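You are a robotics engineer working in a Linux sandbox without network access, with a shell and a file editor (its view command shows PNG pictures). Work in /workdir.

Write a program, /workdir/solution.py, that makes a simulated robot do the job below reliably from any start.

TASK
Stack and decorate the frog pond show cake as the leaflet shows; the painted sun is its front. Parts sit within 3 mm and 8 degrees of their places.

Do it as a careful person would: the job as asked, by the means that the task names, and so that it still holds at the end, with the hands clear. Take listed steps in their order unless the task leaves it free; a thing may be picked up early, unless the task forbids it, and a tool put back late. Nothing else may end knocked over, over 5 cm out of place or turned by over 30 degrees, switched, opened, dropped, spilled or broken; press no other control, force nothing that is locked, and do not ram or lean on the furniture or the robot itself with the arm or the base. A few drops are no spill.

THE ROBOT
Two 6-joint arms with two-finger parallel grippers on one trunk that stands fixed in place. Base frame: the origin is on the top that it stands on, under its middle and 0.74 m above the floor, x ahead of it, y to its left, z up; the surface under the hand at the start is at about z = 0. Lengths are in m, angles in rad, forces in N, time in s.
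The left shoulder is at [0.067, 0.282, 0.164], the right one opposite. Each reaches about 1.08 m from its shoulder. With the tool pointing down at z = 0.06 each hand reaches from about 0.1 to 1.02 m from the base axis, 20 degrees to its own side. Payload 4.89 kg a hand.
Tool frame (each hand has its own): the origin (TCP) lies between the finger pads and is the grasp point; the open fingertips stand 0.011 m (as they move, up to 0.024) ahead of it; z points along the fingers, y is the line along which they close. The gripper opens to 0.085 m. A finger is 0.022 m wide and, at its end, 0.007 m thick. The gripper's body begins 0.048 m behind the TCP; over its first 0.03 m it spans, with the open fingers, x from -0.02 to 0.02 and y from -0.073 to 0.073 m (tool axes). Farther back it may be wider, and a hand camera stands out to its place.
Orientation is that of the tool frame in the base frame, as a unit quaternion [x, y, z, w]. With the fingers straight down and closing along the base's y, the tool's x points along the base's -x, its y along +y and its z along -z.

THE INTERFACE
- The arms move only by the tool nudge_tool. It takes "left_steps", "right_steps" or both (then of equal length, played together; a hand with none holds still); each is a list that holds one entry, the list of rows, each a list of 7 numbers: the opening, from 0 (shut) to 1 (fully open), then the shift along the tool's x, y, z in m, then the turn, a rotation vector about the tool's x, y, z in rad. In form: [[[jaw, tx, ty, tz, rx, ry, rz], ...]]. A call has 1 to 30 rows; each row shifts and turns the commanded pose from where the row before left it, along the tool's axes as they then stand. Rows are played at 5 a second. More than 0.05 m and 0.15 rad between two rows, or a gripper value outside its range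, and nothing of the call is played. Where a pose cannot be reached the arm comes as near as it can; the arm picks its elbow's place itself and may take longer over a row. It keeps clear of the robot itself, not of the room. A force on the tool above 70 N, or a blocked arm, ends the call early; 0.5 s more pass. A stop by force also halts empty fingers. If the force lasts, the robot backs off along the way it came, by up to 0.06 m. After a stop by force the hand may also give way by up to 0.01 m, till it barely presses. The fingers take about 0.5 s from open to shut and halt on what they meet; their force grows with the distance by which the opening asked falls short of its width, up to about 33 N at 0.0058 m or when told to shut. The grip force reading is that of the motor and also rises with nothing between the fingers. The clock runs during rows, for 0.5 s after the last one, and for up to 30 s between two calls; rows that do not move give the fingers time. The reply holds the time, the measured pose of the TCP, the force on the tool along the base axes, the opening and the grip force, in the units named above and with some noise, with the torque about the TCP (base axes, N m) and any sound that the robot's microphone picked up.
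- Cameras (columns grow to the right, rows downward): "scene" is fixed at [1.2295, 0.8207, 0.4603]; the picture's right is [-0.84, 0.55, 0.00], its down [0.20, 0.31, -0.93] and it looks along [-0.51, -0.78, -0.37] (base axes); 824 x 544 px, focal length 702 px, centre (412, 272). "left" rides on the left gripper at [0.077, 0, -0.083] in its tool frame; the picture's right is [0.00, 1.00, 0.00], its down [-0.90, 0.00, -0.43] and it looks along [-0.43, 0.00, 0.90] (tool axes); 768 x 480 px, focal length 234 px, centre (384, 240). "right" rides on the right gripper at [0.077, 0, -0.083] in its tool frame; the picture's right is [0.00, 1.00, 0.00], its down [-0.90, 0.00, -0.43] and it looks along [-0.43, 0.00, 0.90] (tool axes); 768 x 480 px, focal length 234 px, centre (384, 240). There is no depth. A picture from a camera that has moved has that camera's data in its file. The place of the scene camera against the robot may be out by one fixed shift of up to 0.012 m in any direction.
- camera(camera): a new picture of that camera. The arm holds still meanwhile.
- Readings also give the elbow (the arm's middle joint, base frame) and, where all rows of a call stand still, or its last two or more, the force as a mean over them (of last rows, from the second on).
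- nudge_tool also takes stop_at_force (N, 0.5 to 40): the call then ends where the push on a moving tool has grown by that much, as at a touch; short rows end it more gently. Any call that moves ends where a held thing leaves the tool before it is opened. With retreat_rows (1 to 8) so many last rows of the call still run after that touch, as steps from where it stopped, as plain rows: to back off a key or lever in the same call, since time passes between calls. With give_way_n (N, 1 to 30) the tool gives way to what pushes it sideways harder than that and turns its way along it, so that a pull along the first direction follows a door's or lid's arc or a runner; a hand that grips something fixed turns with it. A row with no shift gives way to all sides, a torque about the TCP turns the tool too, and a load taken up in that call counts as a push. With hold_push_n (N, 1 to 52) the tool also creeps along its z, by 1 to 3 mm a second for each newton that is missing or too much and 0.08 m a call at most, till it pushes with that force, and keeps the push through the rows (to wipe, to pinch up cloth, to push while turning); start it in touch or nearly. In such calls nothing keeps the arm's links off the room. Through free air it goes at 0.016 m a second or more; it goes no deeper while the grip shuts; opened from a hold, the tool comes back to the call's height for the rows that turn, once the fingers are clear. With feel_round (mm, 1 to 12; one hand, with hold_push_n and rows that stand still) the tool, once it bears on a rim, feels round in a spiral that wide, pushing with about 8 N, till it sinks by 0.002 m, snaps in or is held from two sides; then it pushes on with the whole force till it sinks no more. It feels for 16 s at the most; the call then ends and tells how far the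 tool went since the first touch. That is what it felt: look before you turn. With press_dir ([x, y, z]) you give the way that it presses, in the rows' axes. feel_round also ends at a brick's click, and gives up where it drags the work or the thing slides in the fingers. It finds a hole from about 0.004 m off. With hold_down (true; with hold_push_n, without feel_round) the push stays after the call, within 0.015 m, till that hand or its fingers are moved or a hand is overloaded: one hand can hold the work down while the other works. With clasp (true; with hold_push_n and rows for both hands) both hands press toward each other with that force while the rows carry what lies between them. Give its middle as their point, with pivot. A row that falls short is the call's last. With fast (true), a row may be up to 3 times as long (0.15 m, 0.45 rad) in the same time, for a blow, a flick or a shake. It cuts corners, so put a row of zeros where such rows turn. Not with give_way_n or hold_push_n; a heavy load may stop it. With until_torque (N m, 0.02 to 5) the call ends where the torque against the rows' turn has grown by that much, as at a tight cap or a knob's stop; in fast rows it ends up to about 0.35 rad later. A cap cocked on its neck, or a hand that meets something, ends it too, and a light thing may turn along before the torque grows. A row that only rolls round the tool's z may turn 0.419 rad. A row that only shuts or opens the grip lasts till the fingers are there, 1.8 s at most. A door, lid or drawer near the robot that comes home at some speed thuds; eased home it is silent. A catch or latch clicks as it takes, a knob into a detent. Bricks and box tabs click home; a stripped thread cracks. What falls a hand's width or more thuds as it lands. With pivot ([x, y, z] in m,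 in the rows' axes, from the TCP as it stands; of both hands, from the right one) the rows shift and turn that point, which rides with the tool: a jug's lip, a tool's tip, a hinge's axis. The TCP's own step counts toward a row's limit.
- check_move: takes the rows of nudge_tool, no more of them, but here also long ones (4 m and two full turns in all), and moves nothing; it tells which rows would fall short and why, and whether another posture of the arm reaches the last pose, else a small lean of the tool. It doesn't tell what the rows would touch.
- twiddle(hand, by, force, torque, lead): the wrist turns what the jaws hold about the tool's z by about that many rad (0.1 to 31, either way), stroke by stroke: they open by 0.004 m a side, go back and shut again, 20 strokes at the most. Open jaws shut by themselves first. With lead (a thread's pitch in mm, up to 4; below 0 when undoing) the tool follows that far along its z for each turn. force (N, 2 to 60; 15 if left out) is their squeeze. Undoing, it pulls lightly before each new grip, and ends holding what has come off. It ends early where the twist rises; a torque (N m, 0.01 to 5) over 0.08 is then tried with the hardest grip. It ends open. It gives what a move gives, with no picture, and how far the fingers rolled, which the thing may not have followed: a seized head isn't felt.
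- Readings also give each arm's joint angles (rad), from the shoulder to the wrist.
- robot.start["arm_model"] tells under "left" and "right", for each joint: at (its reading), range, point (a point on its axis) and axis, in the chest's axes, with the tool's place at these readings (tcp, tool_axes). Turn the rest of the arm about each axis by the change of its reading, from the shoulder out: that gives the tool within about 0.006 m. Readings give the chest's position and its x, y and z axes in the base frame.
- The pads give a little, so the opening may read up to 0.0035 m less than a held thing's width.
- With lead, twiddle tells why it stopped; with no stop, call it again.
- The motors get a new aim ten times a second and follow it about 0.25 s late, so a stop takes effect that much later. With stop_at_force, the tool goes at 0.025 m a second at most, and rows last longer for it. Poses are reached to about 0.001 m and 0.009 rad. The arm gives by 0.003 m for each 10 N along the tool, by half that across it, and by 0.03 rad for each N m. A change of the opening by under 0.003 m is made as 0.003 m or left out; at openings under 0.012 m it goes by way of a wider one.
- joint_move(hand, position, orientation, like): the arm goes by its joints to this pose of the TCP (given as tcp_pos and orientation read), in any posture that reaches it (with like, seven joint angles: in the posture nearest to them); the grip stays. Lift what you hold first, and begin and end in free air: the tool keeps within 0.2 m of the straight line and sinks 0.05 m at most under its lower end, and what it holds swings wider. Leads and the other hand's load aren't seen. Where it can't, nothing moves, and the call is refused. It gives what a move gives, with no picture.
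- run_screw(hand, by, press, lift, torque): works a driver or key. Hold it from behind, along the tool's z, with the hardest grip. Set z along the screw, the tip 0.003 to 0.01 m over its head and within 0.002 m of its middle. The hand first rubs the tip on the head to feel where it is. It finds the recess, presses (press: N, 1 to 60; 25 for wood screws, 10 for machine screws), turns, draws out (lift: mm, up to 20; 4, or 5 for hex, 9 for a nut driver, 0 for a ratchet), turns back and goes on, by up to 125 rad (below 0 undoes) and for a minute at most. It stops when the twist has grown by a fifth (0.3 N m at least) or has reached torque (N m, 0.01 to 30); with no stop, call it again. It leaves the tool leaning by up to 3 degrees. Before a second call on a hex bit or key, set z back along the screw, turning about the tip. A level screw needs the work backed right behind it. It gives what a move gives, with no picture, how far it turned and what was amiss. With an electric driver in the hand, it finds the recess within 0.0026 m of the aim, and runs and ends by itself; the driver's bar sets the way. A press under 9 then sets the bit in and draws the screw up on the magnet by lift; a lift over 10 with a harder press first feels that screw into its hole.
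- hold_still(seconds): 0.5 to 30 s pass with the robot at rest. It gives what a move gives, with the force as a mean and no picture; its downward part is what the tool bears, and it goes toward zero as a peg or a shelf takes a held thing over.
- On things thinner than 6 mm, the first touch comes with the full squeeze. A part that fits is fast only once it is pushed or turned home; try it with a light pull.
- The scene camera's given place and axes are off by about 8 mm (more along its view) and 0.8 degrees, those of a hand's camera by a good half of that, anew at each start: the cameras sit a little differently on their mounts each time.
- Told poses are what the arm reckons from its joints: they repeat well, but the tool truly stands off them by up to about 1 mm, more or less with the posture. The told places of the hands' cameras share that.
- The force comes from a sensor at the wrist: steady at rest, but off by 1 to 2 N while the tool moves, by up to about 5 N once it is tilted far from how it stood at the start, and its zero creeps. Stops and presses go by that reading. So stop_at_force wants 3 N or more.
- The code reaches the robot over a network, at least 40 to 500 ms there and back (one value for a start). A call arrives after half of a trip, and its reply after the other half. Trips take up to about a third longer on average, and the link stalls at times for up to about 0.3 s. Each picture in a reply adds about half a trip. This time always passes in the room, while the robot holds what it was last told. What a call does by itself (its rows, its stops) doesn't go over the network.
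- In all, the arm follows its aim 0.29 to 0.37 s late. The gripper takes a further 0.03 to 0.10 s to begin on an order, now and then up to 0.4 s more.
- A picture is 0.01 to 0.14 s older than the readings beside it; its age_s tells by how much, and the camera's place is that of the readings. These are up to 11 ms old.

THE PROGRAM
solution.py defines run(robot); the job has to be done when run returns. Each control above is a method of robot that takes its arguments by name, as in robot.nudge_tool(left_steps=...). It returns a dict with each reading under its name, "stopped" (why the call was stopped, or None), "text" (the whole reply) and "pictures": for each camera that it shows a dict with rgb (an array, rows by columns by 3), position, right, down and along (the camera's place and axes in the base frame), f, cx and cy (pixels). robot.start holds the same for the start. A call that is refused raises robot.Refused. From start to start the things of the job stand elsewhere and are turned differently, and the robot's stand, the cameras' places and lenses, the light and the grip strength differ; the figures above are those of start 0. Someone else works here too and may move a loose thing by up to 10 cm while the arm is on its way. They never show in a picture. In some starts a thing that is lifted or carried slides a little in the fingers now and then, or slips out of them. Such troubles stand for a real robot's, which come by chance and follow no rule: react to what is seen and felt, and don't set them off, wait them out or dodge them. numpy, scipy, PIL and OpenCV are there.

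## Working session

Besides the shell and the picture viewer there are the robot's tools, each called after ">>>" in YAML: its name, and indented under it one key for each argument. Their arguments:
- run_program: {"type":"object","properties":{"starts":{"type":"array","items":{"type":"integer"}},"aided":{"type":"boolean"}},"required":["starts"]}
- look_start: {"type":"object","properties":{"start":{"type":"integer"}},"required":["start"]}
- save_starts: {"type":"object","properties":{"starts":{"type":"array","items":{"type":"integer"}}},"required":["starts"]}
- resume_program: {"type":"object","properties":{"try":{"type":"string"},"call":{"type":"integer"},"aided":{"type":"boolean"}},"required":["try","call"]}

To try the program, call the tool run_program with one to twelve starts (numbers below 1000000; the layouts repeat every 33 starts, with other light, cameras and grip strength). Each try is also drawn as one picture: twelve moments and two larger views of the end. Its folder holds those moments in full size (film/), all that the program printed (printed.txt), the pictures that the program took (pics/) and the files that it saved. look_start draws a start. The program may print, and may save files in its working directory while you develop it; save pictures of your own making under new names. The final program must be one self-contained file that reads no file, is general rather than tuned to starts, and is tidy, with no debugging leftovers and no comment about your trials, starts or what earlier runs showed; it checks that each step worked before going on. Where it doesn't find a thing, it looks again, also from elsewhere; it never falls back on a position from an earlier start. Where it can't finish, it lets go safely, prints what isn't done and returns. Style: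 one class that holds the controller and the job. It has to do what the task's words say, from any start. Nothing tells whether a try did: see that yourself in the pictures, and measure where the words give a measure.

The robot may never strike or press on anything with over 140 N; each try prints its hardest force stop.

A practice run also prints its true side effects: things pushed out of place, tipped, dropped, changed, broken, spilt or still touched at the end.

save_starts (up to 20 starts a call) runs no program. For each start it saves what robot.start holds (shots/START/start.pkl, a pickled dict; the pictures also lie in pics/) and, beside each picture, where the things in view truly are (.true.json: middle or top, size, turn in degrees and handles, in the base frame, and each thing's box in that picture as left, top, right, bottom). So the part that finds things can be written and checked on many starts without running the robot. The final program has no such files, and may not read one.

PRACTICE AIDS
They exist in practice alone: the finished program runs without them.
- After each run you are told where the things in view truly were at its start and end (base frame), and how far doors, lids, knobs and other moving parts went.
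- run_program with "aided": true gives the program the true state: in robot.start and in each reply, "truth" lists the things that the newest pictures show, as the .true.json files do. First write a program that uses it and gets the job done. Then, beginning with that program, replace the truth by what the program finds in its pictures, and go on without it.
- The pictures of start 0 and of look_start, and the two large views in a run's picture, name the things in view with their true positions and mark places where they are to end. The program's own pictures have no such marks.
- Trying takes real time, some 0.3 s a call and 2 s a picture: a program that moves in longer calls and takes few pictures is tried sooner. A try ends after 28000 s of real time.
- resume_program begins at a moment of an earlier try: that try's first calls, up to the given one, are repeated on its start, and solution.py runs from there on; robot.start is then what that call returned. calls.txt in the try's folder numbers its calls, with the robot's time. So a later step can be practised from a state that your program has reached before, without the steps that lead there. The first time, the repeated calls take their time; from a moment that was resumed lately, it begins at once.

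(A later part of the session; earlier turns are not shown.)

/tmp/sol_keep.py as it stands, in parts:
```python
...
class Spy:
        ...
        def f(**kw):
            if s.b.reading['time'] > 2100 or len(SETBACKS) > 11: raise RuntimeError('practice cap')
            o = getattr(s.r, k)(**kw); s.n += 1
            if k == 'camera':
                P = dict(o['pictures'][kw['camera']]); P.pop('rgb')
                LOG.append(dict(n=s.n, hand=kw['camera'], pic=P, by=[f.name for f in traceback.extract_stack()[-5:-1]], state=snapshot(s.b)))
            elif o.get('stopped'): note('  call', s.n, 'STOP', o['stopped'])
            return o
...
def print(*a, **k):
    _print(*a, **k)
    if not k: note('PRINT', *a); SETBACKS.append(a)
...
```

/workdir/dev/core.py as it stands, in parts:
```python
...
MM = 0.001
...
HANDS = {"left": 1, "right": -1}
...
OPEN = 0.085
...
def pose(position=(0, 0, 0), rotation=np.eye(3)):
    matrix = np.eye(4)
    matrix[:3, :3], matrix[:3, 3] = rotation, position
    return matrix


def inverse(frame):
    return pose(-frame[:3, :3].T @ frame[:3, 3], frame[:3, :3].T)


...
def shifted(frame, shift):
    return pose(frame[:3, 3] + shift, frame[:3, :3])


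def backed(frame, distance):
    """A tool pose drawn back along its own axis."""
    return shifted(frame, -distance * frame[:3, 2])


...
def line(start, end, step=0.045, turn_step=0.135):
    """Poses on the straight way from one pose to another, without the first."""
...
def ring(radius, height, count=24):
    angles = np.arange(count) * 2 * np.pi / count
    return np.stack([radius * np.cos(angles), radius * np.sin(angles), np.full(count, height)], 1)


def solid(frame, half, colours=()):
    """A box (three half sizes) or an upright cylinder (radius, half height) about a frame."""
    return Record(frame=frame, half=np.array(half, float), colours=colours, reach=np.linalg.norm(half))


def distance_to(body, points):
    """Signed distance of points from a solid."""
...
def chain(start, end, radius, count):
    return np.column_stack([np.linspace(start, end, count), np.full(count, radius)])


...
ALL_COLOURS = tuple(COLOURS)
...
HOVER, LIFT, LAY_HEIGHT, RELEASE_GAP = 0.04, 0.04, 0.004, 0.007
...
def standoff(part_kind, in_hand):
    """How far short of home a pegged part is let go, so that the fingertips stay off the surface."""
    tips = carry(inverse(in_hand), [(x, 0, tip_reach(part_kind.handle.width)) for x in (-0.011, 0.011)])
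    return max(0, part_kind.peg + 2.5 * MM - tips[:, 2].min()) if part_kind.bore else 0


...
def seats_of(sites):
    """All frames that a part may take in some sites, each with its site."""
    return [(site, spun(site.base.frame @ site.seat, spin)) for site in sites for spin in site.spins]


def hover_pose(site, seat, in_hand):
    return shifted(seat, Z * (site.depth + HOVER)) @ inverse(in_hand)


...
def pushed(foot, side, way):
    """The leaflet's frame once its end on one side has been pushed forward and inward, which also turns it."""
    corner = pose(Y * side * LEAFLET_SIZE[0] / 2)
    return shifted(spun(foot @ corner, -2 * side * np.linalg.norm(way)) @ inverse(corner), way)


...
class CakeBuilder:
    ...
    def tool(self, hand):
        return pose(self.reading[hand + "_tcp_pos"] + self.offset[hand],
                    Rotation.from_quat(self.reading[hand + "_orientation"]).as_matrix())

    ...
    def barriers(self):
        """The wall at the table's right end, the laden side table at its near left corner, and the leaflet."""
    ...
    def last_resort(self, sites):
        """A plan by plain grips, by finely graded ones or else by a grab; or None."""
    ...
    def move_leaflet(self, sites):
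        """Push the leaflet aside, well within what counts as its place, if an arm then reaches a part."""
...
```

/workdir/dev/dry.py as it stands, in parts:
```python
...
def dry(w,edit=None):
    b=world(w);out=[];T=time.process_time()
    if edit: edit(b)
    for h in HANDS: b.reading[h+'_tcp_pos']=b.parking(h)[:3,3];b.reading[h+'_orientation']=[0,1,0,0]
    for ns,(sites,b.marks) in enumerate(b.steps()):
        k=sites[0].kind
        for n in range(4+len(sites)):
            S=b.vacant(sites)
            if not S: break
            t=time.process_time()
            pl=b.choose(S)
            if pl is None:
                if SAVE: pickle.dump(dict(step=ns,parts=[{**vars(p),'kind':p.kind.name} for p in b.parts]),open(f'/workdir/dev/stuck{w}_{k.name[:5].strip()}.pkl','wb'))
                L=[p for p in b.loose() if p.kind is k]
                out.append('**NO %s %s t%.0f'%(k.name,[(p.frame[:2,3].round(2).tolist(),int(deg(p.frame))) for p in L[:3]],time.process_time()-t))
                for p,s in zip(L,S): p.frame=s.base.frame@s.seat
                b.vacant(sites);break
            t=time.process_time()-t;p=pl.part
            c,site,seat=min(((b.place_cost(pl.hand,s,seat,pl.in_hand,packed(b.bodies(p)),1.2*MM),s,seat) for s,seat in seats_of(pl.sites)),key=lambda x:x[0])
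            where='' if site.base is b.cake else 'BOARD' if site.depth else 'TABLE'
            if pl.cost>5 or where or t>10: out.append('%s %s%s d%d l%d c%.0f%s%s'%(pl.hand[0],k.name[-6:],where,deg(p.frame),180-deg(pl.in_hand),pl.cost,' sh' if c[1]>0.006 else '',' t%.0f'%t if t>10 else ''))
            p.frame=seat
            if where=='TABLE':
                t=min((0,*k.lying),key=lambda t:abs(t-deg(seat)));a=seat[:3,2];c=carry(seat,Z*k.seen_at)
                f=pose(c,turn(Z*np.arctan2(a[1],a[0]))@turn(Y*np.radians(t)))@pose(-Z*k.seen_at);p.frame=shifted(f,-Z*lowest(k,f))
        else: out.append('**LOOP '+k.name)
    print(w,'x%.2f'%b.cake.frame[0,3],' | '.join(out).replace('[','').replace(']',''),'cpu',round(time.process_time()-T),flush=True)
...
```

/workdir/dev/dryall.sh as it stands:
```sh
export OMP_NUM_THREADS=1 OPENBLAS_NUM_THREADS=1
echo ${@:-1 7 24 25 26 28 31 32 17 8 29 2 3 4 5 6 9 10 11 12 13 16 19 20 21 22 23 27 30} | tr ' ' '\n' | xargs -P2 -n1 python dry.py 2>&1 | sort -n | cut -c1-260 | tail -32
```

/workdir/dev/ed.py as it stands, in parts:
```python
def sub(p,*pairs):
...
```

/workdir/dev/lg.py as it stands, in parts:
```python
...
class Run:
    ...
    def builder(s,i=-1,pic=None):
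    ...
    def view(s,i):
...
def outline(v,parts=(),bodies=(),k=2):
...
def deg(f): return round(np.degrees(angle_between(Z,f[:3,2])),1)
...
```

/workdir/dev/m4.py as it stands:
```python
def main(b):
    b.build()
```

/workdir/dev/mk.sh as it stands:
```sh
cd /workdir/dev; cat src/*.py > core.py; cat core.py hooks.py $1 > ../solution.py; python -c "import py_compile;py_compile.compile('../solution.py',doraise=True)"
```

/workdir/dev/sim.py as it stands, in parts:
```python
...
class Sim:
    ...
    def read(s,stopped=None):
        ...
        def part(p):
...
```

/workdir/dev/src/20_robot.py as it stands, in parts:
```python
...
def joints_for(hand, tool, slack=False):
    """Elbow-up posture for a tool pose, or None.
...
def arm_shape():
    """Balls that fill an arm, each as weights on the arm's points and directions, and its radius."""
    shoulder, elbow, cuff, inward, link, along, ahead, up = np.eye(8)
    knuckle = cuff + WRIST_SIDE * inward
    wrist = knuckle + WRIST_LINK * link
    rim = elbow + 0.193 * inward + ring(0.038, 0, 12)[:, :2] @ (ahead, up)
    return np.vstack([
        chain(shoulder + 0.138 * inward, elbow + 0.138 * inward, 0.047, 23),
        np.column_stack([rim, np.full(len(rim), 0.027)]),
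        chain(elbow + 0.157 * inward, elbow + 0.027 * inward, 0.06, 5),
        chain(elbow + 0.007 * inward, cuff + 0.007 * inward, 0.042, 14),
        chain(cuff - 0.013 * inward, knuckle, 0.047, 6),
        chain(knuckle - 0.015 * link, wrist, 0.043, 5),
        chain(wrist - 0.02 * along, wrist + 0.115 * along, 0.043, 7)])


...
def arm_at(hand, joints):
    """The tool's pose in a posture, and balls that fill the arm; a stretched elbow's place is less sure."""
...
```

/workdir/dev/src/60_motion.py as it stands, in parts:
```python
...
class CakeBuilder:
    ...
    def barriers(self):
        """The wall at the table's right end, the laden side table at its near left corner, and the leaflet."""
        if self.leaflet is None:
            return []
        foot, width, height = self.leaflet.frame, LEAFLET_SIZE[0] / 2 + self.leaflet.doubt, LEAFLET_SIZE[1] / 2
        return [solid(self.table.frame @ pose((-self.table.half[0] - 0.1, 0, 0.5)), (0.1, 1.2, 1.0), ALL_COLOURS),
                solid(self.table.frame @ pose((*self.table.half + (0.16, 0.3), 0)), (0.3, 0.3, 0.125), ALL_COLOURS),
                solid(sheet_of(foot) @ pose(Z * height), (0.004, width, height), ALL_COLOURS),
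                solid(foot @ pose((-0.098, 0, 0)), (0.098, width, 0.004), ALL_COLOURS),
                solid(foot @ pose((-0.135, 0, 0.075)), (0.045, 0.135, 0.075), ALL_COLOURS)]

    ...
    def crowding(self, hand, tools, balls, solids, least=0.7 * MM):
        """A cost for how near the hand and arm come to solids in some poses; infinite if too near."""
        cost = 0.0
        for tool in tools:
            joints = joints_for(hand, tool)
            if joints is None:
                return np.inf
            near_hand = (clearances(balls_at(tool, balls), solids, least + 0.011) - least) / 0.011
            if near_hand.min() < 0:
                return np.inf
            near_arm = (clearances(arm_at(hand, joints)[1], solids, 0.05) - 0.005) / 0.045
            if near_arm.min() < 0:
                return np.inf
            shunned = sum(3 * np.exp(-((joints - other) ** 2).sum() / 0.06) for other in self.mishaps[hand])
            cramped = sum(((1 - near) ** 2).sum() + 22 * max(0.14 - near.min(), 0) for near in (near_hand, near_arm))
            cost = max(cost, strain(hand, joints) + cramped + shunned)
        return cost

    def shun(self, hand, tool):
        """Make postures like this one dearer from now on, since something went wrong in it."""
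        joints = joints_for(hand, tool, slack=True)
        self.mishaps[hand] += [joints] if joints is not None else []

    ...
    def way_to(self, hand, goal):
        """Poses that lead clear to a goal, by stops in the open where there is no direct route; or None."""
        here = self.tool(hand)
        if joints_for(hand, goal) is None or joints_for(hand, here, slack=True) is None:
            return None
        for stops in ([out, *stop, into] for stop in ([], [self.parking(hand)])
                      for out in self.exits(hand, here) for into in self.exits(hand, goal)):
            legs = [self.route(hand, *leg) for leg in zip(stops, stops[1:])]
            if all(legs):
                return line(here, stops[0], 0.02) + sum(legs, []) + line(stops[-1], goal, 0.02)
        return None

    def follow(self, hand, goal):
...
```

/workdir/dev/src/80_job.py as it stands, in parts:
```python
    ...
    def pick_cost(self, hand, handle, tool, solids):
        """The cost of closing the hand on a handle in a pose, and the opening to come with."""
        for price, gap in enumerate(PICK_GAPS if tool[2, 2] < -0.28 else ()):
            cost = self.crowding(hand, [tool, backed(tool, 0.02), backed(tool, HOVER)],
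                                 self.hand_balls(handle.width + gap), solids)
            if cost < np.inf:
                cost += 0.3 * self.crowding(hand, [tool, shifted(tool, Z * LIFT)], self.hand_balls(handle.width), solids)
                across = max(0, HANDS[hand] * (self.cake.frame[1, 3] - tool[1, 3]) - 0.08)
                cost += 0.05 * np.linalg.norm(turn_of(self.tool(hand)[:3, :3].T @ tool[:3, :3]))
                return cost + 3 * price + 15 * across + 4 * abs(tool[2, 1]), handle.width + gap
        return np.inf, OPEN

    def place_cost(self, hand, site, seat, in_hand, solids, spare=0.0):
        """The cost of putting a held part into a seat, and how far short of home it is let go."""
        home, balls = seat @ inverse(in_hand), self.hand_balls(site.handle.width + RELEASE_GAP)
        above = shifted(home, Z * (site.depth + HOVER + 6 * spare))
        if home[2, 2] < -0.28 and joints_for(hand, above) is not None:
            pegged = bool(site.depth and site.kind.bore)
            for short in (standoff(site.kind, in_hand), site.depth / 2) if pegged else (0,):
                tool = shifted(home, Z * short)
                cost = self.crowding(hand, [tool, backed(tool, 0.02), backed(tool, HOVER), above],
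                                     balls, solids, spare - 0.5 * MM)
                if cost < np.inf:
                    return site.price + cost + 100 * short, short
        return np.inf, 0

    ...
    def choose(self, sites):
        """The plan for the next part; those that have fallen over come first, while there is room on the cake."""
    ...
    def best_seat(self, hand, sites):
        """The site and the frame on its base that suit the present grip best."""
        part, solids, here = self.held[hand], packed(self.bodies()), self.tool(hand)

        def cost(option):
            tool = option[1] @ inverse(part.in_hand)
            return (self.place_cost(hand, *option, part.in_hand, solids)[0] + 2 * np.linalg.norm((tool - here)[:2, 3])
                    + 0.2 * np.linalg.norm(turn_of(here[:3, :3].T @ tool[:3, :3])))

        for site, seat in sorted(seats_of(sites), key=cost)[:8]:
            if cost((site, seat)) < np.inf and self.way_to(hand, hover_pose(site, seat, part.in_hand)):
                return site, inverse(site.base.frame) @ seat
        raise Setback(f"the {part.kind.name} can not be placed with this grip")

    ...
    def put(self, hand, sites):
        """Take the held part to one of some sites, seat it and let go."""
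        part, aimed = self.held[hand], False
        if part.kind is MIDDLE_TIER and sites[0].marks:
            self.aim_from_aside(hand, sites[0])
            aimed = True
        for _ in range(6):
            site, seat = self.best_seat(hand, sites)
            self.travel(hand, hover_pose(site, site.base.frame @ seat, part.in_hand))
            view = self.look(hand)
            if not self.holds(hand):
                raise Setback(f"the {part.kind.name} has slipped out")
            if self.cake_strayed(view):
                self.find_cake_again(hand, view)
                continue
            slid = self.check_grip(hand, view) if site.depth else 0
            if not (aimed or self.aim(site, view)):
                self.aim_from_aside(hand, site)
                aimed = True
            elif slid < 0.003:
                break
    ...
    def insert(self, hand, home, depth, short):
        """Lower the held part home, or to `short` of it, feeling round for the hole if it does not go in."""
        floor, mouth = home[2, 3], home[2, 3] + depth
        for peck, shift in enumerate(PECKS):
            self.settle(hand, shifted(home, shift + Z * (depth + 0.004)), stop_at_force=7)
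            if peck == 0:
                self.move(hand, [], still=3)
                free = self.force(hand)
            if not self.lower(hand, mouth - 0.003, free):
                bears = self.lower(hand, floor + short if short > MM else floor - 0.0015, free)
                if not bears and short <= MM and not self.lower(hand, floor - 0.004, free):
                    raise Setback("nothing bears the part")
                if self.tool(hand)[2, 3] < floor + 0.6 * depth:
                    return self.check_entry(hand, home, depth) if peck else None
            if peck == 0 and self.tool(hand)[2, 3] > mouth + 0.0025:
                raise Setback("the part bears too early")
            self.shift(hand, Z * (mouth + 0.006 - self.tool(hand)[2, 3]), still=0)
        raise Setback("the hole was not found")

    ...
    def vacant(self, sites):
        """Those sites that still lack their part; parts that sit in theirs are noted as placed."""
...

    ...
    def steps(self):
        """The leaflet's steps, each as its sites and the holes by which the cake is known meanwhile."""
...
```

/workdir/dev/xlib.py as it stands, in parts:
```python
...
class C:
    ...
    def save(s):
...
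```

>>> resume_program:
  try: "019_start62"
  call: 179

```text
start 62: the program ran to its end; ended at 408 s after 13 calls; force stops 0; side effects: show cake leaflet is still touched; picture: runs/021_start62/film.png
truly, at the start (base frame, m): show cake base middle [0.815, 0.029, 0.041], turned 179.0 degrees; middle cake tier middle [0.682, -0.307, 0.047], turned 160.0 degrees; small cake tier middle [0.976, -0.239, 0.023], turned 140.0 degrees; cake candle middle [0.876, -0.187, 0.043], turned 90.0 degrees; cake candle middle [0.876, -0.133, 0.043], turned 90.0 degrees; cake candle middle [0.822, -0.187, 0.043], turned 90.0 degrees; cake candle middle [0.822, -0.133, 0.043], turned 90.0 degrees; cake pillar middle [0.802, -0.287, 0.034], turned 139.0 degrees; cake pillar middle [0.626, -0.059, 0.034], turned 163.0 degrees; cake pillar middle [0.868, -0.406, 0.034], turned 173.0 degrees; cake pillar middle [0.905, -0.292, 0.034], turned 151.0 degrees; sugar lily pad middle [0.849, 0.199, 0.014], turned 12.0 degrees; sugar lily pad middle [0.949, 0.198, 0.014], turned 179.0 degrees; sugar lily pad middle [0.976, 0.092, 0.014], turned -111.0 degrees; sugar water lily middle [0.98, 0.307, 0.018], turned -113.0 degrees; sugar water lily middle [0.673, 0.194, 0.018], turned 114.0 degrees
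truly, at the end (base frame, m): show cake base middle [0.815, 0.029, 0.041], turned 179.0 degrees; middle cake tier middle [0.682, -0.307, 0.047], turned 160.0 degrees; small cake tier middle [0.976, -0.239, 0.023], turned 140.0 degrees; cake candle middle [0.876, -0.187, 0.043], turned 90.0 degrees; cake candle middle [0.876, -0.133, 0.043], turned 90.0 degrees; cake candle middle [0.822, -0.187, 0.043], turned 90.0 degrees; cake candle middle [0.822, -0.133, 0.043], turned 90.0 degrees; cake pillar middle [0.787, 0.057, 0.098], turned 137.0 degrees; cake pillar middle [0.843, 0.056, 0.098], turned 147.0 degrees; cake pillar middle [0.786, 0.002, 0.098], turned 165.0 degrees; cake pillar middle [0.842, 0.001, 0.098], turned 150.0 degrees; sugar lily pad middle [0.737, 0.03, 0.078], turned 25.0 degrees; sugar lily pad middle [0.793, 0.103, 0.078], turned 146.0 degrees; sugar lily pad middle [0.971, 0.066, 0.009], turned -132.0 degrees; sugar water lily middle [0.98, 0.307, 0.018], turned -113.0 degrees; sugar water lily middle [0.673, 0.194, 0.018], turned 114.0 degrees
start [954.1 131.6  69.1] [-0.008  1.059  0.982 -0.472 -0.656  0.87 ] [ 0.009  1.056  0.     0.981  2.508  0.916 -0.871] [0.4302, 0.4101, 0.3731] 2 18 40.5 [ 1.57  0.61 -1.01]
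None [955.2 128.4  66. ] [-0.013  1.066  0.977 -0.479 -0.648  0.868] [ 0.012  1.063  0.     0.976  2.517  0.923 -0.869] [0.4308, 0.4082, 0.371] 2 18 37.8 [ 1.28  1.09 -1.07]
None [956.5 127.2  63.8] [-0.014  1.073  0.969 -0.48  -0.647  0.866] [ 0.014  1.07   0.     0.967  2.517  0.923 -0.867] [0.4331, 0.408, 0.3681] 2 18 35.6 [ 1.26  1.17 -0.95]
None [958.  124.7  61.3] [-0.017  1.082  0.959 -0.482 -0.646  0.863] [ 0.017  1.079  0.     0.958  2.519  0.925 -0.864] [0.4349, 0.4059, 0.365] 2 18 32.6 [ 1.15  1.04 -1.13]
None [959.7 121.9  59.2] [-0.023  1.089  0.945 -0.482 -0.634  0.879] [ 0.023  1.086  0.     0.944  2.513  0.939 -0.876] [0.4359, 0.4041, 0.3618] 2 18 29.9 [ 1.36  1.12 -1.2 ]
None [960.4 119.7  55.8] [-0.027  1.096  0.943 -0.489 -0.628  0.865] [ 0.026  1.093  0.     0.942  2.525  0.944 -0.864] [0.4369, 0.403, 0.3599] 2 18 27.6 [ 1.54  1.21 -0.98]
None [962.1 117.8  53.9] [-0.028  1.104  0.938 -0.5   -0.633  0.86 ] [ 0.028  1.101  0.     0.937  2.538  0.939 -0.859] [0.4389, 0.402, 0.356] 2 18 25.0 [ 1.23  1.12 -0.97]
None [963.9 115.6  52.3] [-0.034  1.11   0.927 -0.502 -0.616  0.86 ] [ 0.033  1.108  0.     0.925  2.536  0.953 -0.86 ] [0.4399, 0.3999, 0.3541] 2 18 22.7 [ 1.37  1.08 -1.15]
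None [964.4 112.8  49.8] [-0.037  1.116  0.921 -0.504 -0.615  0.857] [ 0.037  1.114  0.     0.922  2.539  0.955 -0.857] [0.4412, 0.3989, 0.3519] 2 18 20.4 [ 0.97  1.13 -1.24]
None [966.5 109.4  47.4] [-0.04   1.128  0.905 -0.508 -0.618  0.863] [ 0.04   1.126  0.     0.906  2.539  0.953 -0.864] [0.443, 0.3982, 0.3468] 2 18 16.6 [ 1.43  0.94 -0.88]
None [967.3 109.6  42.7] [-0.043  1.133  0.904 -0.511 -0.602  0.857] [ 0.044  1.131  0.     0.904  2.545  0.969 -0.857] [0.444, 0.397, 0.3451] 2 18 14.8 [ 1.1   1.15 -1.13]
stopped in row 3 (left hand): the arm wa [971.5 109.8  62. ] [-0.043  1.118  0.888 -0.523 -0.601  0.856] [ 0.044  1.115  0.     0.887  2.524  0.97  -0.857] [0.4411, 0.397, 0.3511] 2 18 19.3 [ 1.44  1.22 -1.12]
```

```bash
cd /workdir/dev; ls ../runs/021_start62/pics; cat > e4.py <<'E'
from lg import *
r=Run('019_start62');b=r.builder(44)
d='/workdir/runs/021_start62/pics/'
fs=sorted(glob.glob(d+'*_scene.png'));f=fs[-1];print(f)
J=json.load(open(f[:-4]+'.json')) if os.path.exists(f[:-4]+'.json') else None
print(J)
im=Image.open(f).convert('RGB');im.resize((1236,816)).save('/workdir/v/a.png')
E
python e4.py
```

```text
225_scene.json
225_scene.png
226_right.json
226_right.png
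/workdir/runs/021_start62/pics/225_scene.png
{'position': [1.4695, 0.7064, 0.487], 'right': [-0.6826, 0.7308, 0.0], 'down': [0.2808, 0.2623, -0.9232], 'along': [-0.6747, -0.6302, -0.3843], 'f': 745.9, 'cx': 412.0, 'cy': 272.0, 'age_s': 0.036}
```

View /workdir/v/a.png

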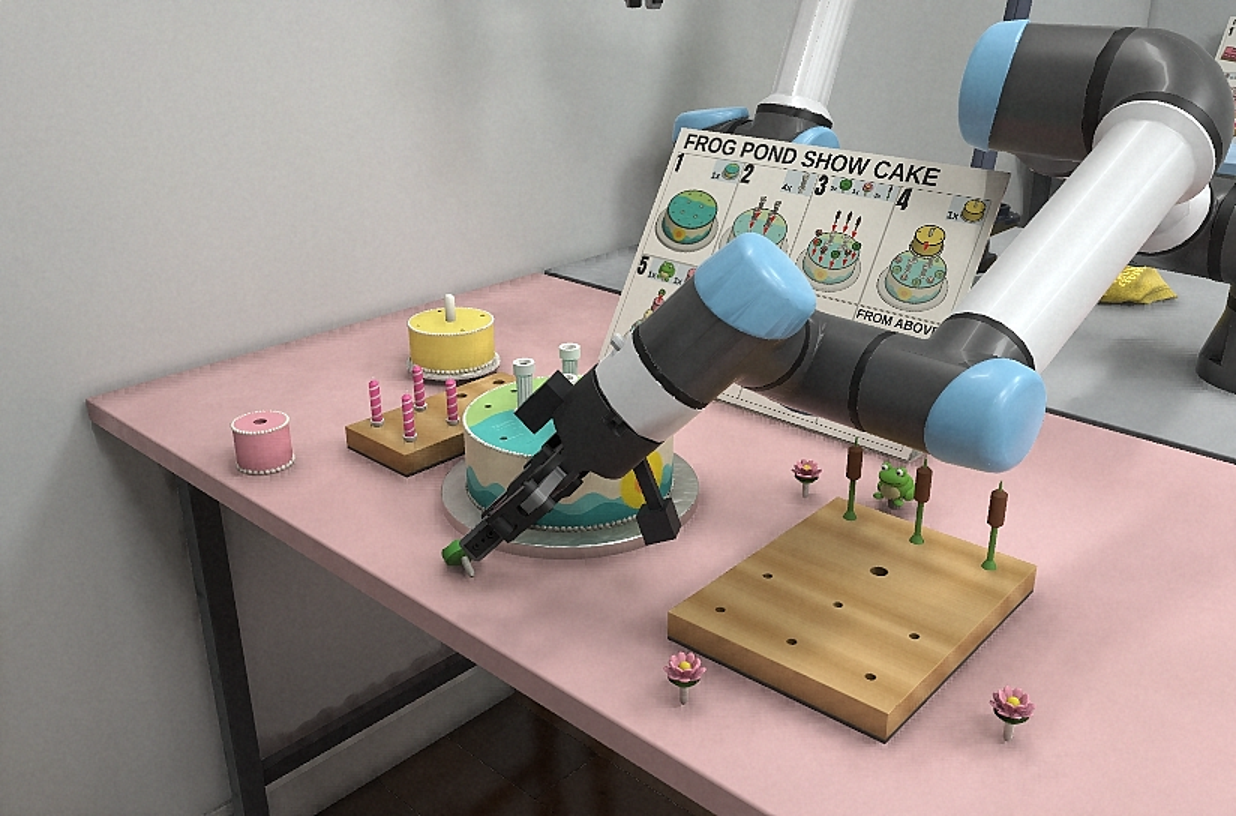

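```bash
cd /workdir/dev; cat ed.py; python - <<'E'
from ed import *
sub('20_robot.py',('''    rim = elbow + 0.193 * inward + ring(0.038, 0, 12)[:, :2] @ (ahead, up)
    return np.vstack([
        chain(shoulder + 0.138 * inward, elbow + 0.138 * inward, 0.047, 23),
        np.column_stack([rim, np.full(len(rim), 0.027)]),
''','''    low, high, collar = shoulder + 0.138 * inward, elbow + 0.138 * inward, 0.18 * (elbow - shoulder)
    rim = np.column_stack([0.055 * inward + ring(0.038, 0, 12)[:, :2] @ (ahead, up), np.full(12, 0.027)])
    return np.vstack([
        rim + np.append(low, 0), chain(low, low + collar, 0.06, 4),
        chain(low + collar, high - collar, 0.047, 15),
        chain(high - collar, high, 0.06, 4), rim + np.append(high, 0),
'''))
E
sh mk.sh m4.py; cat > e5.py <<'E'
from lg import *
for d in sorted(glob.glob('/workdir/runs/01[5-9]_*')):
    try: r=Run(os.path.basename(d))
    except Exception as e: continue
    worst=(1,);worst2=(1,)
    for i in range(len(r.L)):
        b=r.builder(i)
        if not b.leaflet or not b.table: continue
        for h in HANDS:
            j=joints_for(h,b.tool(h),slack=True)
            if j is None: continue
            S=b.barriers();arm=arm_at(h,j)[1];D=np.array([distance_to(s,arm[:,:3])-arm[:,3] for s in S])
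            a,k=np.unravel_index(D[:,:16].argmin(),D[:,:16].shape);worst=min(worst,(round(D[a,k]*1e3),i,h,a,k,round(j[0],2)))
            a,k=np.unravel_index(D[:,31:35].argmin(),D[:,31:35].shape);worst2=min(worst2,(round(D[a,k+31]*1e3),i,h,a,k,round(j[0],2)))
        if worst==(1,): worst=(999,)
        if worst2==(1,): worst2=(999,)
    print(os.path.basename(d),round(b.leaflet.frame[0,3],2),*worst,'|',*worst2)
E
python e5.py
```

```text
def sub(p,*pairs):
    p='/workdir/dev/src/'+p;s=open(p).read()
    for a,b in pairs:
        assert a in s,(p,a)
        s=s.replace(a,b)
    open(p,'w').write(s)
def between(p,a,b,new):
    p='/workdir/dev/src/'+p;s=open(p).read();i=s.index(a);j=s.index(b,i) if b else len(s)
    open(p,'w').write(s[:i]+new+s[j:])
015_start46 0.57 167 8 left 1 12 0.4 | 47 6 left 2 0 0.02
015_start47 0.57 149 40 left 1 15 0.53 | 15 31 right 2 3 0.25
015_start48 0.57 147 60 left 1 15 0.46 | 25 15 right 2 2 0.19
015_start49 0.52 149 35 left 4 15 0.22 | 22 35 left 2 0 0.22
015_start50 0.54 164 85 left 1 12 -0.51 | 28 39 left 2 2 -0.3
015_start51 0.58 146 50 left 1 15 0.37 | 14 53 left 2 2 -0.03Traceback (most recent call last):
  File "/workdir/dev/e5.py", line 17, in <module>
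    print(os.path.basename(d),round(b.leaflet.frame[0,3],2),*worst,'|',*worst2)
                                    ^^^^^^^^^^^^^^^
AttributeError: 'NoneType' object has no attribute 'frame'
```

```bash
cd /workdir/dev; sed -i "s/    print(os.path.basename(d),round(b.leaflet/    if b.leaflet: print(os.path.basename(d),round(b.leaflet/; s/01\[5-9\]_/01[7-9]_/" e5.py; python e5.py
```

```text
017_start52 0.55 154 57 left 1 15 0.33 | 8 7 left 2 1 -0.19
017_start57 0.38 8 17 left 2 15 0.4 | 46 22 right 2 0 0.62
017_start60 0.59 108 50 left 1 12 -0.58 | 13 41 left 2 3 -0.17
017_start67 0.34 31 48 left 2 3 0.58 | 71 93 right 2 0 0.56
017_start73 0.36 -29 17 left 4 11 0.41 | 5 92 right 2 0 0.6
018_start53 0.57 109 64 left 1 12 -0.54 | 18 7 left 2 2 -0.19
018_start54 0.6 127 49 left 1 15 0.79 | 37 14 right 2 3 0.19
018_start55 0.51 124 8 left 4 0 0.4 | 24 55 left 2 0 -0.27
018_start56 0.57 136 48 left 1 15 0.57 | 19 33 right 2 3 0.31
018_start58 0.48 119 74 left 4 0 0.4 | -1 33 left 2 0 -0.25
018_start59 0.37 -10 16 left 4 11 0.42 | 51 45 left 2 0 -0.62
019_start61 0.51 131 50 left 1 15 0.65 | 26 55 right 2 0 0.31
019_start62 0.55 150 51 left 1 13 0.64 | -2 63 left 2 1 -0.09
019_start63 0.56 153 42 left 1 12 -0.62 | 20 39 left 2 2 -0.21
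019_start64 0.35 35 13 right 2 15 -0.02 | 69 34 left 2 0 -0.33
019_start65 0.34 13 41 left 2 15 0.4 | 73 40 left 2 0 -0.67
019_start66 0.51 166 49 left 1 12 -0.42 | 8 51 right 2 0 0.28
```

```bash
cd /workdir/dev; cat > e6.py <<'E'
from lg import *
r=Run('017_start73');b=r.builder(17)
print(b.leaflet.frame)
for i in range(0,16):
    e=r.L[i]
    if e['hand']!='scene': print(i,e['hand'],np.array(e['pic']['position']),np.array(e['pic']['along']))
ims=[]
for i in map(int,sys.argv[1:]):
    v=r.view(i);ims.append(outline(v,[],b.barriers()[2:],1))
Image.fromarray(np.vstack([np.hstack(ims[:2]),np.hstack(ims[2:4])])).save('/workdir/v/a.png')
E
python e6.py 0 1 2 3
```

```text
[[ 0.9984 -0.0569  0.      0.3521]
 [ 0.0569  0.9984  0.      0.1387]
 [ 0.      0.      1.      0.    ]
 [ 0.      0.      0.      1.    ]]
1 left [0.3549 0.151  0.493 ] [ 0.4324 -0.0007 -0.9017]
2 left [0.5002 0.069  0.2257] [ 0.6534 -0.1538 -0.7413]
3 left [ 0.5659 -0.016   0.2358] [ 0.2259  0.5384 -0.8119]
4 left [0.5972 0.129  0.2339] [-0.0867 -0.5971 -0.7974]
5 left [0.3782 0.2973 0.2809] [ 0.4319  0.0181 -0.9017]
6 left [0.6585 0.2996 0.2803] [ 0.431   0.0154 -0.9022]
7 left [0.6858 0.0567 0.267 ] [ 0.4575  0.3047 -0.8353]
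8 right [ 0.3396 -0.1492  0.493 ] [ 0.4318 -0.0002 -0.9019]
9 right [0.5012 0.0335 0.2277] [ 0.6262  0.2076 -0.7515]
10 right [ 0.6014 -0.0164  0.2351] [-0.1487  0.5744 -0.805 ]
11 right [0.5571 0.1213 0.2361] [ 0.2797 -0.5019 -0.8185]
12 right [ 0.3754 -0.2954  0.2813] [ 0.4332 -0.023  -0.901 ]
13 right [ 0.6561 -0.2983  0.2799] [ 0.4322 -0.0118 -0.9017]
14 right [ 0.7469 -0.0414  0.2811] [ 0.2373 -0.3574 -0.9033]
15 left [0.6629 0.3127 0.2214] [ 0.4413  0.3931 -0.8067]Traceback (most recent call last):
  File "/workdir/dev/e6.py", line 10, in <module>
    Image.fromarray(np.vstack([np.hstack(ims[:2]),np.hstack(ims[2:4])])).save('/workdir/v/a.png')
                               ~~~~~~~~~^^^^^^^^^
    return _nx.concatenate(arrs, 1, dtype=dtype, casting=casting)
           ~~~~~~~~~~~~~~~^^^^^^^^^^^^^^^^^^^^^^^^^^^^^^^^^^^^^^^
ValueError: all the input array dimensions except for the concatenation axis must match exactly, but along dimension 0, the array at index 0 has size 544 and the array at index 1 has size 480
```

View /workdir/v/a.png

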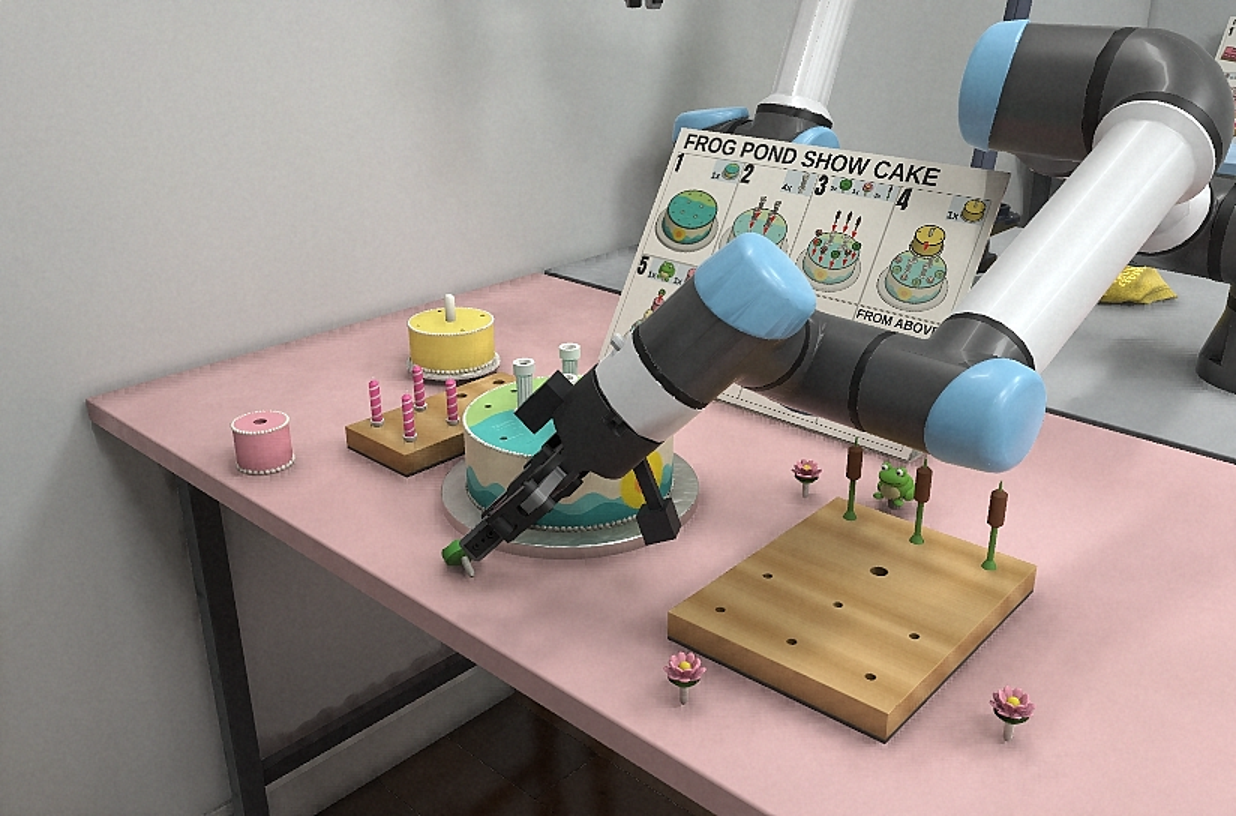

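```bash
cd /workdir/dev; cat > e6.py <<'E'
from lg import *
r=Run(sys.argv[1]);b=r.builder(20)
ims=[]
for i in map(int,sys.argv[2:]):
    v=r.view(i);print(v.frame[:3,3]);ims.append(cv2.resize(outline(v,[],b.barriers()[4:],1),(768,480)))
Image.fromarray(np.hstack(ims)).save('/workdir/v/a.png')
E
python e6.py 018_start54 1 8
```

```text
[0.5556 0.1533 0.4862]
[ 0.5397 -0.1447  0.4844]
```

View /workdir/v/a.png

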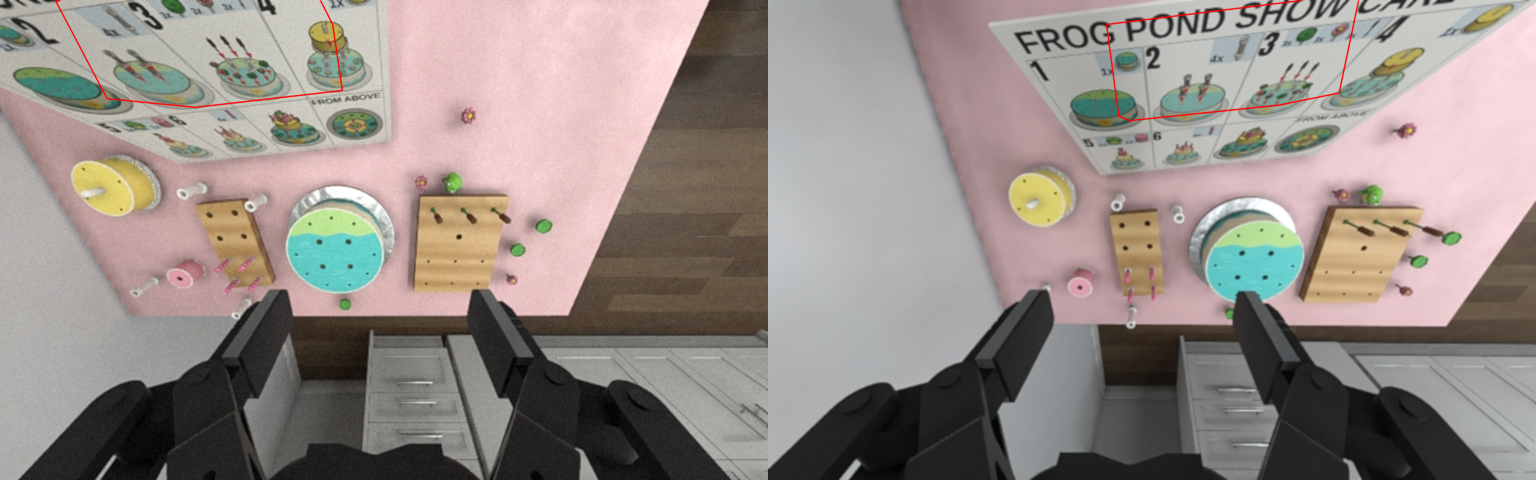

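```bash
cd /workdir/dev; cat > e7.py <<'E'
from lg import *
for d in sorted(glob.glob('/workdir/runs/0*_*')):
    try: r=Run(os.path.basename(d));b=r.builder(-1)
    except Exception as e: continue
    if not b.leaflet or b.leaflet.frame[0,3]>0.42 or not hasattr(b.table,'half'): continue
    W=[]
    for i in range(len(r.L)):
        try: b=r.builder(i)
        except Exception: continue
        if not b.leaflet or not b.table: continue
        for h in HANDS:
            j=joints_for(h,b.tool(h),slack=True)
            if j is None: continue
            S=b.barriers()[2];arm=arm_at(h,j)[1];D=distance_to(S,arm[:,:3])-arm[:,3]
            W.append((round(D[:16].min()*1e3),i,h[0],D[:16].argmin(),round(j[0],2),round(j[1],2)))
    print(os.path.basename(d),b.leaflet.frame[:2,3].round(2),*[' '.join(map(str,w))+' |' for w in sorted(W)[:3]])
E
python e7.py
```

```text
006_start1 [0.34 0.  ] 37 9 l 1 0.39 -0.4 | 37 10 l 1 0.39 -0.4 | 37 11 l 1 0.39 -0.4 |
011_start34 [0.34 0.  ] 32 17 l 2 0.52 -0.22 | 32 41 l 2 0.53 -0.44 | 33 18 l 2 0.45 -0.21 |
011_start40 [0.35 0.14] 13 15 l 15 0.33 0.19 | 18 33 l 15 0.33 0.1 | 19 16 l 15 0.28 0.2 |
013_start24 [0.37 0.1 ] 32 8 l 1 0.41 -0.4 | 32 9 l 1 0.41 -0.4 | 32 10 l 1 0.41 -0.4 |
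013_start26 [0.37 0.12] 43 8 l 1 0.41 -0.41 | 43 9 l 1 0.41 -0.41 | 43 10 l 1 0.41 -0.41 |
013_start32 [0.34 0.06] 36 8 l 1 0.41 -0.4 | 36 9 l 1 0.41 -0.4 | 36 10 l 1 0.41 -0.4 |
014_start31 [ 0.35 -0.06] 36 14 r 15 -0.02 0.32 | 56 15 r 15 0.23 0.57 | 66 13 r 15 -0.03 -0.12 |
017_start57 [0.38 0.08] 8 17 l 15 0.4 0.09 | 13 18 l 15 0.35 0.11 | 18 41 l 15 0.18 0.37 |
017_start67 [0.34 0.  ] 31 48 l 3 0.58 0.82 | 32 37 l 2 0.53 -0.44 | 32 38 l 2 0.47 -0.37 |
017_start73 [0.36 0.11] 11 19 l 15 0.34 0.19 | 12 17 l 15 0.41 0.04 | 17 20 l 15 0.28 0.2 |
018_start59 [0.37 0.12] 11 42 l 15 0.42 0.17 | 14 16 l 15 0.42 0.13 | 21 17 l 15 0.36 0.15 |
019_start64 [ 0.35 -0.07] 35 13 r 15 -0.02 0.32 | 41 69 r 15 -0.08 0.12 | 48 86 r 15 0.15 0.48 |
019_start65 [0.34 0.06] 13 41 l 15 0.4 0.17 | 14 45 l 15 0.47 0.0 | 14 46 l 15 0.48 0.01 |
```

```bash
cd /workdir/dev; python - <<'E'
from ed import *
sub('20_robot.py',('chain(low, low + collar, 0.06, 4)','chain(low, low + collar, 0.054, 4)'))
sub('60_motion.py',
('solid(foot @ pose((-0.135, 0, 0.075)), (0.045, 0.135, 0.075), ALL_COLOURS)','solid(foot @ pose((-0.135, 0, 0.03)), (0.045, 0.135, 0.03), ALL_COLOURS)'),
('''sum(3 * np.exp(-((joints - other) ** 2).sum() / 0.06) for other in self.mishaps[hand])''','''sum(3 * np.exp(-((joints[:len(bad)] - bad) ** 2).sum() / 0.06) for bad in self.mishaps[hand])'''),
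('''    def shun(self, hand, tool):
        """Make postures like this one dearer from now on, since something went wrong in it."""
        joints = joints_for(hand, tool, slack=True)
        self.mishaps[hand] += [joints] if joints is not None else []''','''    def shun(self, hand, tool, count=6):
        """Make postures dearer whose first few joints stand as in this one, since something went wrong in it."""
        joints = joints_for(hand, tool, slack=True)
        self.mishaps[hand] += [joints[:count]] if joints is not None else []'''),
('''                return line(here, stops[0], 0.02) + sum(legs, []) + line(stops[-1], goal, 0.02)
        return None''','''                return line(here, stops[0], 0.02) + sum(legs, []) + line(stops[-1], goal, 0.02)
        self.shun(hand, goal, 3)
        return None'''))
sub('80_job.py',
('''        for site, seat in sorted(seats_of(sites), key=cost)[:8]:
            if cost((site, seat)) < np.inf and self.way_to(hand, hover_pose(site, seat, part.in_hand)):
                return site, inverse(site.base.frame) @ seat
''','''        for _ in range(6):
            site, seat = min(seats_of(sites), key=cost)
            if cost((site, seat)) == np.inf:
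                break
            if self.way_to(hand, hover_pose(site, seat, part.in_hand)):
                return site, inverse(site.base.frame) @ seat
'''),
('''            for short in (standoff(site.kind, in_hand), site.depth / 2) if pegged else (0,):
                tool = shifted(home, Z * short)
''','''            least = standoff(site.kind, in_hand) if pegged else 0
            for short in (least, site.depth / 2) if pegged and least < site.depth / 2 else (least,):
                tool = shifted(home, Z * short)
'''),
('''                if cost < np.inf:
                    return site.price''','''                if cost < np.inf and short <= 0.75 * site.depth:
                    return site.price'''),
('''self.tool(hand)[2, 3] < floor + 0.6 * depth:''','''self.tool(hand)[2, 3] < floor + max(0.6 * depth, short + MM):'''))
E
sh mk.sh m4.py; cat > e8.py <<'E'
from lg import *
r=Run('019_start65')
b=r.builder(46);b.mishaps={'left':[],'right':[]}
sites=b.steps()[1][0];S=b.vacant(sites)[-1:]
for n in range(6):
    t=time.time();pl=b.choose(S);goal=backed(pl.tool,HOVER);b.opening['left']=pl.opening
    ok=b.way_to(pl.hand,goal) is not None
    print(round(pl.cost,1),joints_for('left',pl.tool),180-deg(pl.in_hand),ok,round(time.time()-t))
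    if ok: break
    b.shun(pl.hand,pl.tool)
p=pl.part;p.in_hand=pl.in_hand;b.held['left']=p;T=shifted(pl.tool,Z*LIFT)
b.reading['left_tcp_pos']=T[:3,3]-b.offset['left'];b.reading['left_orientation']=Rotation.from_matrix(T[:3,:3]).as_quat();b.reading['left_finger_gap']=0.006
t=time.time();s,seat=b.best_seat('left',pl.sites);print(seat[:3,3],len(b.mishaps['left']),time.time()-t)
E
python e8.py
```

```text
19.4 [ 0.3063  0.182   2.3535 -0.1432  0.2199 -0.9866] 165.0 True 13
[ 0.7068 -0.09    0.032 ] 0 0.09149026870727539
```

```bash
cd /workdir/dev; timeout 570 sh dryall.sh 1 7 24 26 31 32 19 27 29 25 20 0 15 14 2>&1
```

```text
    for w in sys.argv[1:]: dry(int(w))
    for w in sys.argv[1:]: dry(int(w))
    for w in sys.argv[1:]: dry(int(w))
    st=pickle.load(open(f'/workdir/dev/w{w}.pkl','rb'));b=CakeBuilder(Fake(st,None))
    st=pickle.load(open(f'/workdir/dev/w{w}.pkl','rb'));b=CakeBuilder(Fake(st,None))
    st=pickle.load(open(f'/workdir/dev/w{w}.pkl','rb'));b=CakeBuilder(Fake(st,None))
  File "/workdir/dev/dry.py", line 31, in <module>
  File "/workdir/dev/dry.py", line 31, in <module>
  File "/workdir/dev/dry.py", line 31, in <module>
  File "/workdir/dev/dry.py", line 4, in dry
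  File "/workdir/dev/dry.py", line 4, in dry
  File "/workdir/dev/dry.py", line 4, in dry
  File "/workdir/dev/wl.py", line 3, in world
  File "/workdir/dev/wl.py", line 3, in world
  File "/workdir/dev/wl.py", line 3, in world
FileNotFoundError: [Errno 2] No such file or directory: '/workdir/dev/w0.pkl'
FileNotFoundError: [Errno 2] No such file or directory: '/workdir/dev/w14.pkl'
FileNotFoundError: [Errno 2] No such file or directory: '/workdir/dev/w15.pkl'
Traceback (most recent call last):
Traceback (most recent call last):
Traceback (most recent call last):
1 x0.65 **NO lily pad (0.77, 0.35, 57) t2 cpu 45
7 x0.59 r ly pad d0 l45 c7 | **NO lily pad (0.75, 0.37, 0) t5 | l r lily d0 l30 c8 sh cpu 37
19 x0.79 **NO lily pad (0.98, 0.05, 0) t2 | l r lily d90 l60 c7 sh | l candle d0 l25 c2 t21 cpu 47
20 x0.79 **NO small tier (0.96, -0.25, 90) t1 cpu 29
24 x0.62 **NO lily pad (0.77, 0.32, 0), (0.76, 0.4, 0) t10 | l r lily d0 l30 c8 cpu 42
25 x0.65  cpu 37
26 x0.63  cpu 35
27 x0.79 **NO pillar (1.01, -0.45, 90), (1.03, -0.34, 90) t2 | l ly pad d0 l30 c6 | **NO lily pad (0.97, -0.01, 0) t2 | **NO small tier (1.02, -0.24, 90) t1 cpu 39
29 x0.81 **NO lily pad (0.98, 0.09, 0) t2 | r candle d0 l20 c5 sh t23 | l candle d0 l25 c2 t14 cpu 64
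31 x0.61  cpu 44
32 x0.59 l r lily d0 l60 c13 sh | l frog d0 l60 c9 cpu 32
```

```bash
cd /workdir/dev; cat wl.py; python - <<'E'
s=open('dry.py').read()
s=s.replace("""            pl=b.choose(S)
""","""            b.fine=False;pl=b.choose(S)
            if pl is None:
                pl=b.last_resort(S)
                if pl is None:
                    def push(hand,start,way): b.leaflet.frame=pushed(b.leaflet.frame,HANDS[hand],way);out.append('PUSH%s%s'%(hand[0],way[:2].round(3)))
                    b.push_leaflet=push
                    if b.move_leaflet(S): pl=b.last_resort(S)
                if pl: out.append('GRAB' if pl.widths[1]==OPEN else 'FINE' if b.fine else 'ok')
""")
s=s.replace("if pl.cost>5 or where or t>10:","if pl.cost>5 or where or t>10 or b.fine:")
open('dry.py','w').write(s)
E
timeout 575 sh dryall.sh 1 7 24 19 27 29 20 2>&1
```

```text
from lg import *
def world(w):
    st=pickle.load(open(f'/workdir/dev/w{w}.pkl','rb'));b=CakeBuilder(Fake(st,None))
    for k in('cake','table','leaflet','boards'): setattr(b,k,st[k])
    if isinstance(b.leaflet,np.ndarray): b.leaflet=Record(frame=b.leaflet,doubt=0.002)
    for x,p in zip(b.boards,BOARDS): x.height=p.height
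    b.parts=[Record(**{**p,'kind':KINDS[p['kind']]}) for p in st['parts']]
    for p in b.parts:
        d=deg(p.frame)
        if p.kind is CANDLE: p.frame[2,3]=0.012
        if d>25:
            t=min(p.kind.lying,key=lambda t:abs(t-d));a=p.frame[:3,2];c=carry(p.frame,Z*p.kind.seen_at)
            f=pose(c,turn(Z*np.arctan2(a[1],a[0]))@turn(Y*np.radians(t)))@pose(-Z*p.kind.seen_at);p.frame=shifted(f,Z*(b.ground(c)-lowest(p.kind,f)))
    b.leaflet.home=b.leaflet.frame
    return b
def why(b,hand,tools,balls,bodies):
    for n,tool in enumerate(tools):
        j=joints_for(hand,tool)
        if j is None: return f'ik{n}'
        for nm,B,l in(('hand',balls_at(tool,balls),0.7*MM),('arm',arm_at(hand,j)[1],0.005)):
            for i,body in enumerate(bodies):
                d=distance_to(body,B[:,:3])-B[:,3]
                if d.min()<l: return f'{nm}{n} body{i}@{body.frame[:3,3].round(2)} ball{d.argmin()} {d.min()*1e3:.1f}'
    return 'ok'
import collections,re
def short(w): return re.sub(r' ball\d+ .*','',w)
def pick_why(b,hand,part,handle=None):
    handle=handle or part.kind.handle;bodies=b.bodies(part);P=packed(bodies);ok=collections.defaultdict(list);bad=collections.Counter()
    for effort,*grip in handle.grips:
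        st=grip_on(handle,*grip)
        for spin in grip_spins(part,b.fine):
            tool=part.frame@inverse(spun(st,spin))
            if tool[2,2]>-0.28: continue
            c=b.pick_cost(hand,handle,tool,P)[0]
            if c<np.inf: ok[round(np.degrees(grip[0]))].append((round(c,1),round(grip[1]*1e3),grip[2],round(np.degrees(spin))))
            else: bad[short(why(b,hand,[tool,backed(tool,0.02),backed(tool,HOVER),shifted(tool,Z*LIFT)],b.hand_balls(handle.width+PICK_GAPS[1]),bodies))]+=1
    print(hand,'pick ok:',{k:(len(v),min(v)) for k,v in ok.items()});print('   bad',bad.most_common(5));return ok
def place_why(b,hand,part,sites,leans):
    bodies=b.bodies(part)
    for lean in leans:
        bad=collections.Counter()
        for effort,*grip in handle.grips:
            if round(np.degrees(grip[0]))!=lean: continue
            st=grip_on(sites[0].handle,*grip)
            for site,seat in seats_of(sites):
                tool=release_pose(site,seat,st);c=b.place_cost(hand,site,tool,bodies)
                bad['OK' if c<np.inf else short(why(b,hand,[tool,backed(tool,0.02),backed(tool,HOVER),shifted(tool,Z*(site.depth+HOVER))],b.hand_balls(site.handle.width+RELEASE_GAP),bodies))]+=1
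        print('  place lean',lean,'OK',bad['OK'],bad.most_common(4))
def open_sites(b,n):
    S=b.steps()[n][0]
    return [s for s in S if not any(p.placed and p.kind is s.kind and sits_in(p,s) for p in b.parts)]
1 x0.65 GRAB | l ly padTABLE d57 l57 c1 t17 cpu 58
7 x0.59 r ly pad d0 l45 c7 | PUSHl 0.03  -0.026 | ok | l ly pad d0 l15 c2 sh t56 cpu 90
19 x0.79 FINE | r ly pad d0 l45 c5 t11 | l r lily d90 l60 c7 sh | l candle d0 l25 c2 t23 cpu 58
20 x0.79 FINE | r l tier d90 l70 c9 cpu 35
24 x0.62 PUSHl 0.031 -0.024 | ok | l ly pad d0 l15 c2 t122 cpu 158
27 x0.79 **NO pillar (1.01, -0.45, 90), (1.03, -0.34, 90) t156 | l ly pad d0 l30 c6 | PUSHl 0.055 -0.032 | ok | l ly pad d0 l30 c7 sh t58 | FINE | r l tier d90 l65 c6 cpu 259
29 x0.81 PUSHl 0.028 -0.028 | ok | l ly pad d0 l30 c11 t32 | r candle d0 l20 c5 sh t27 | l candle d0 l25 c2 t15 cpu 103
```

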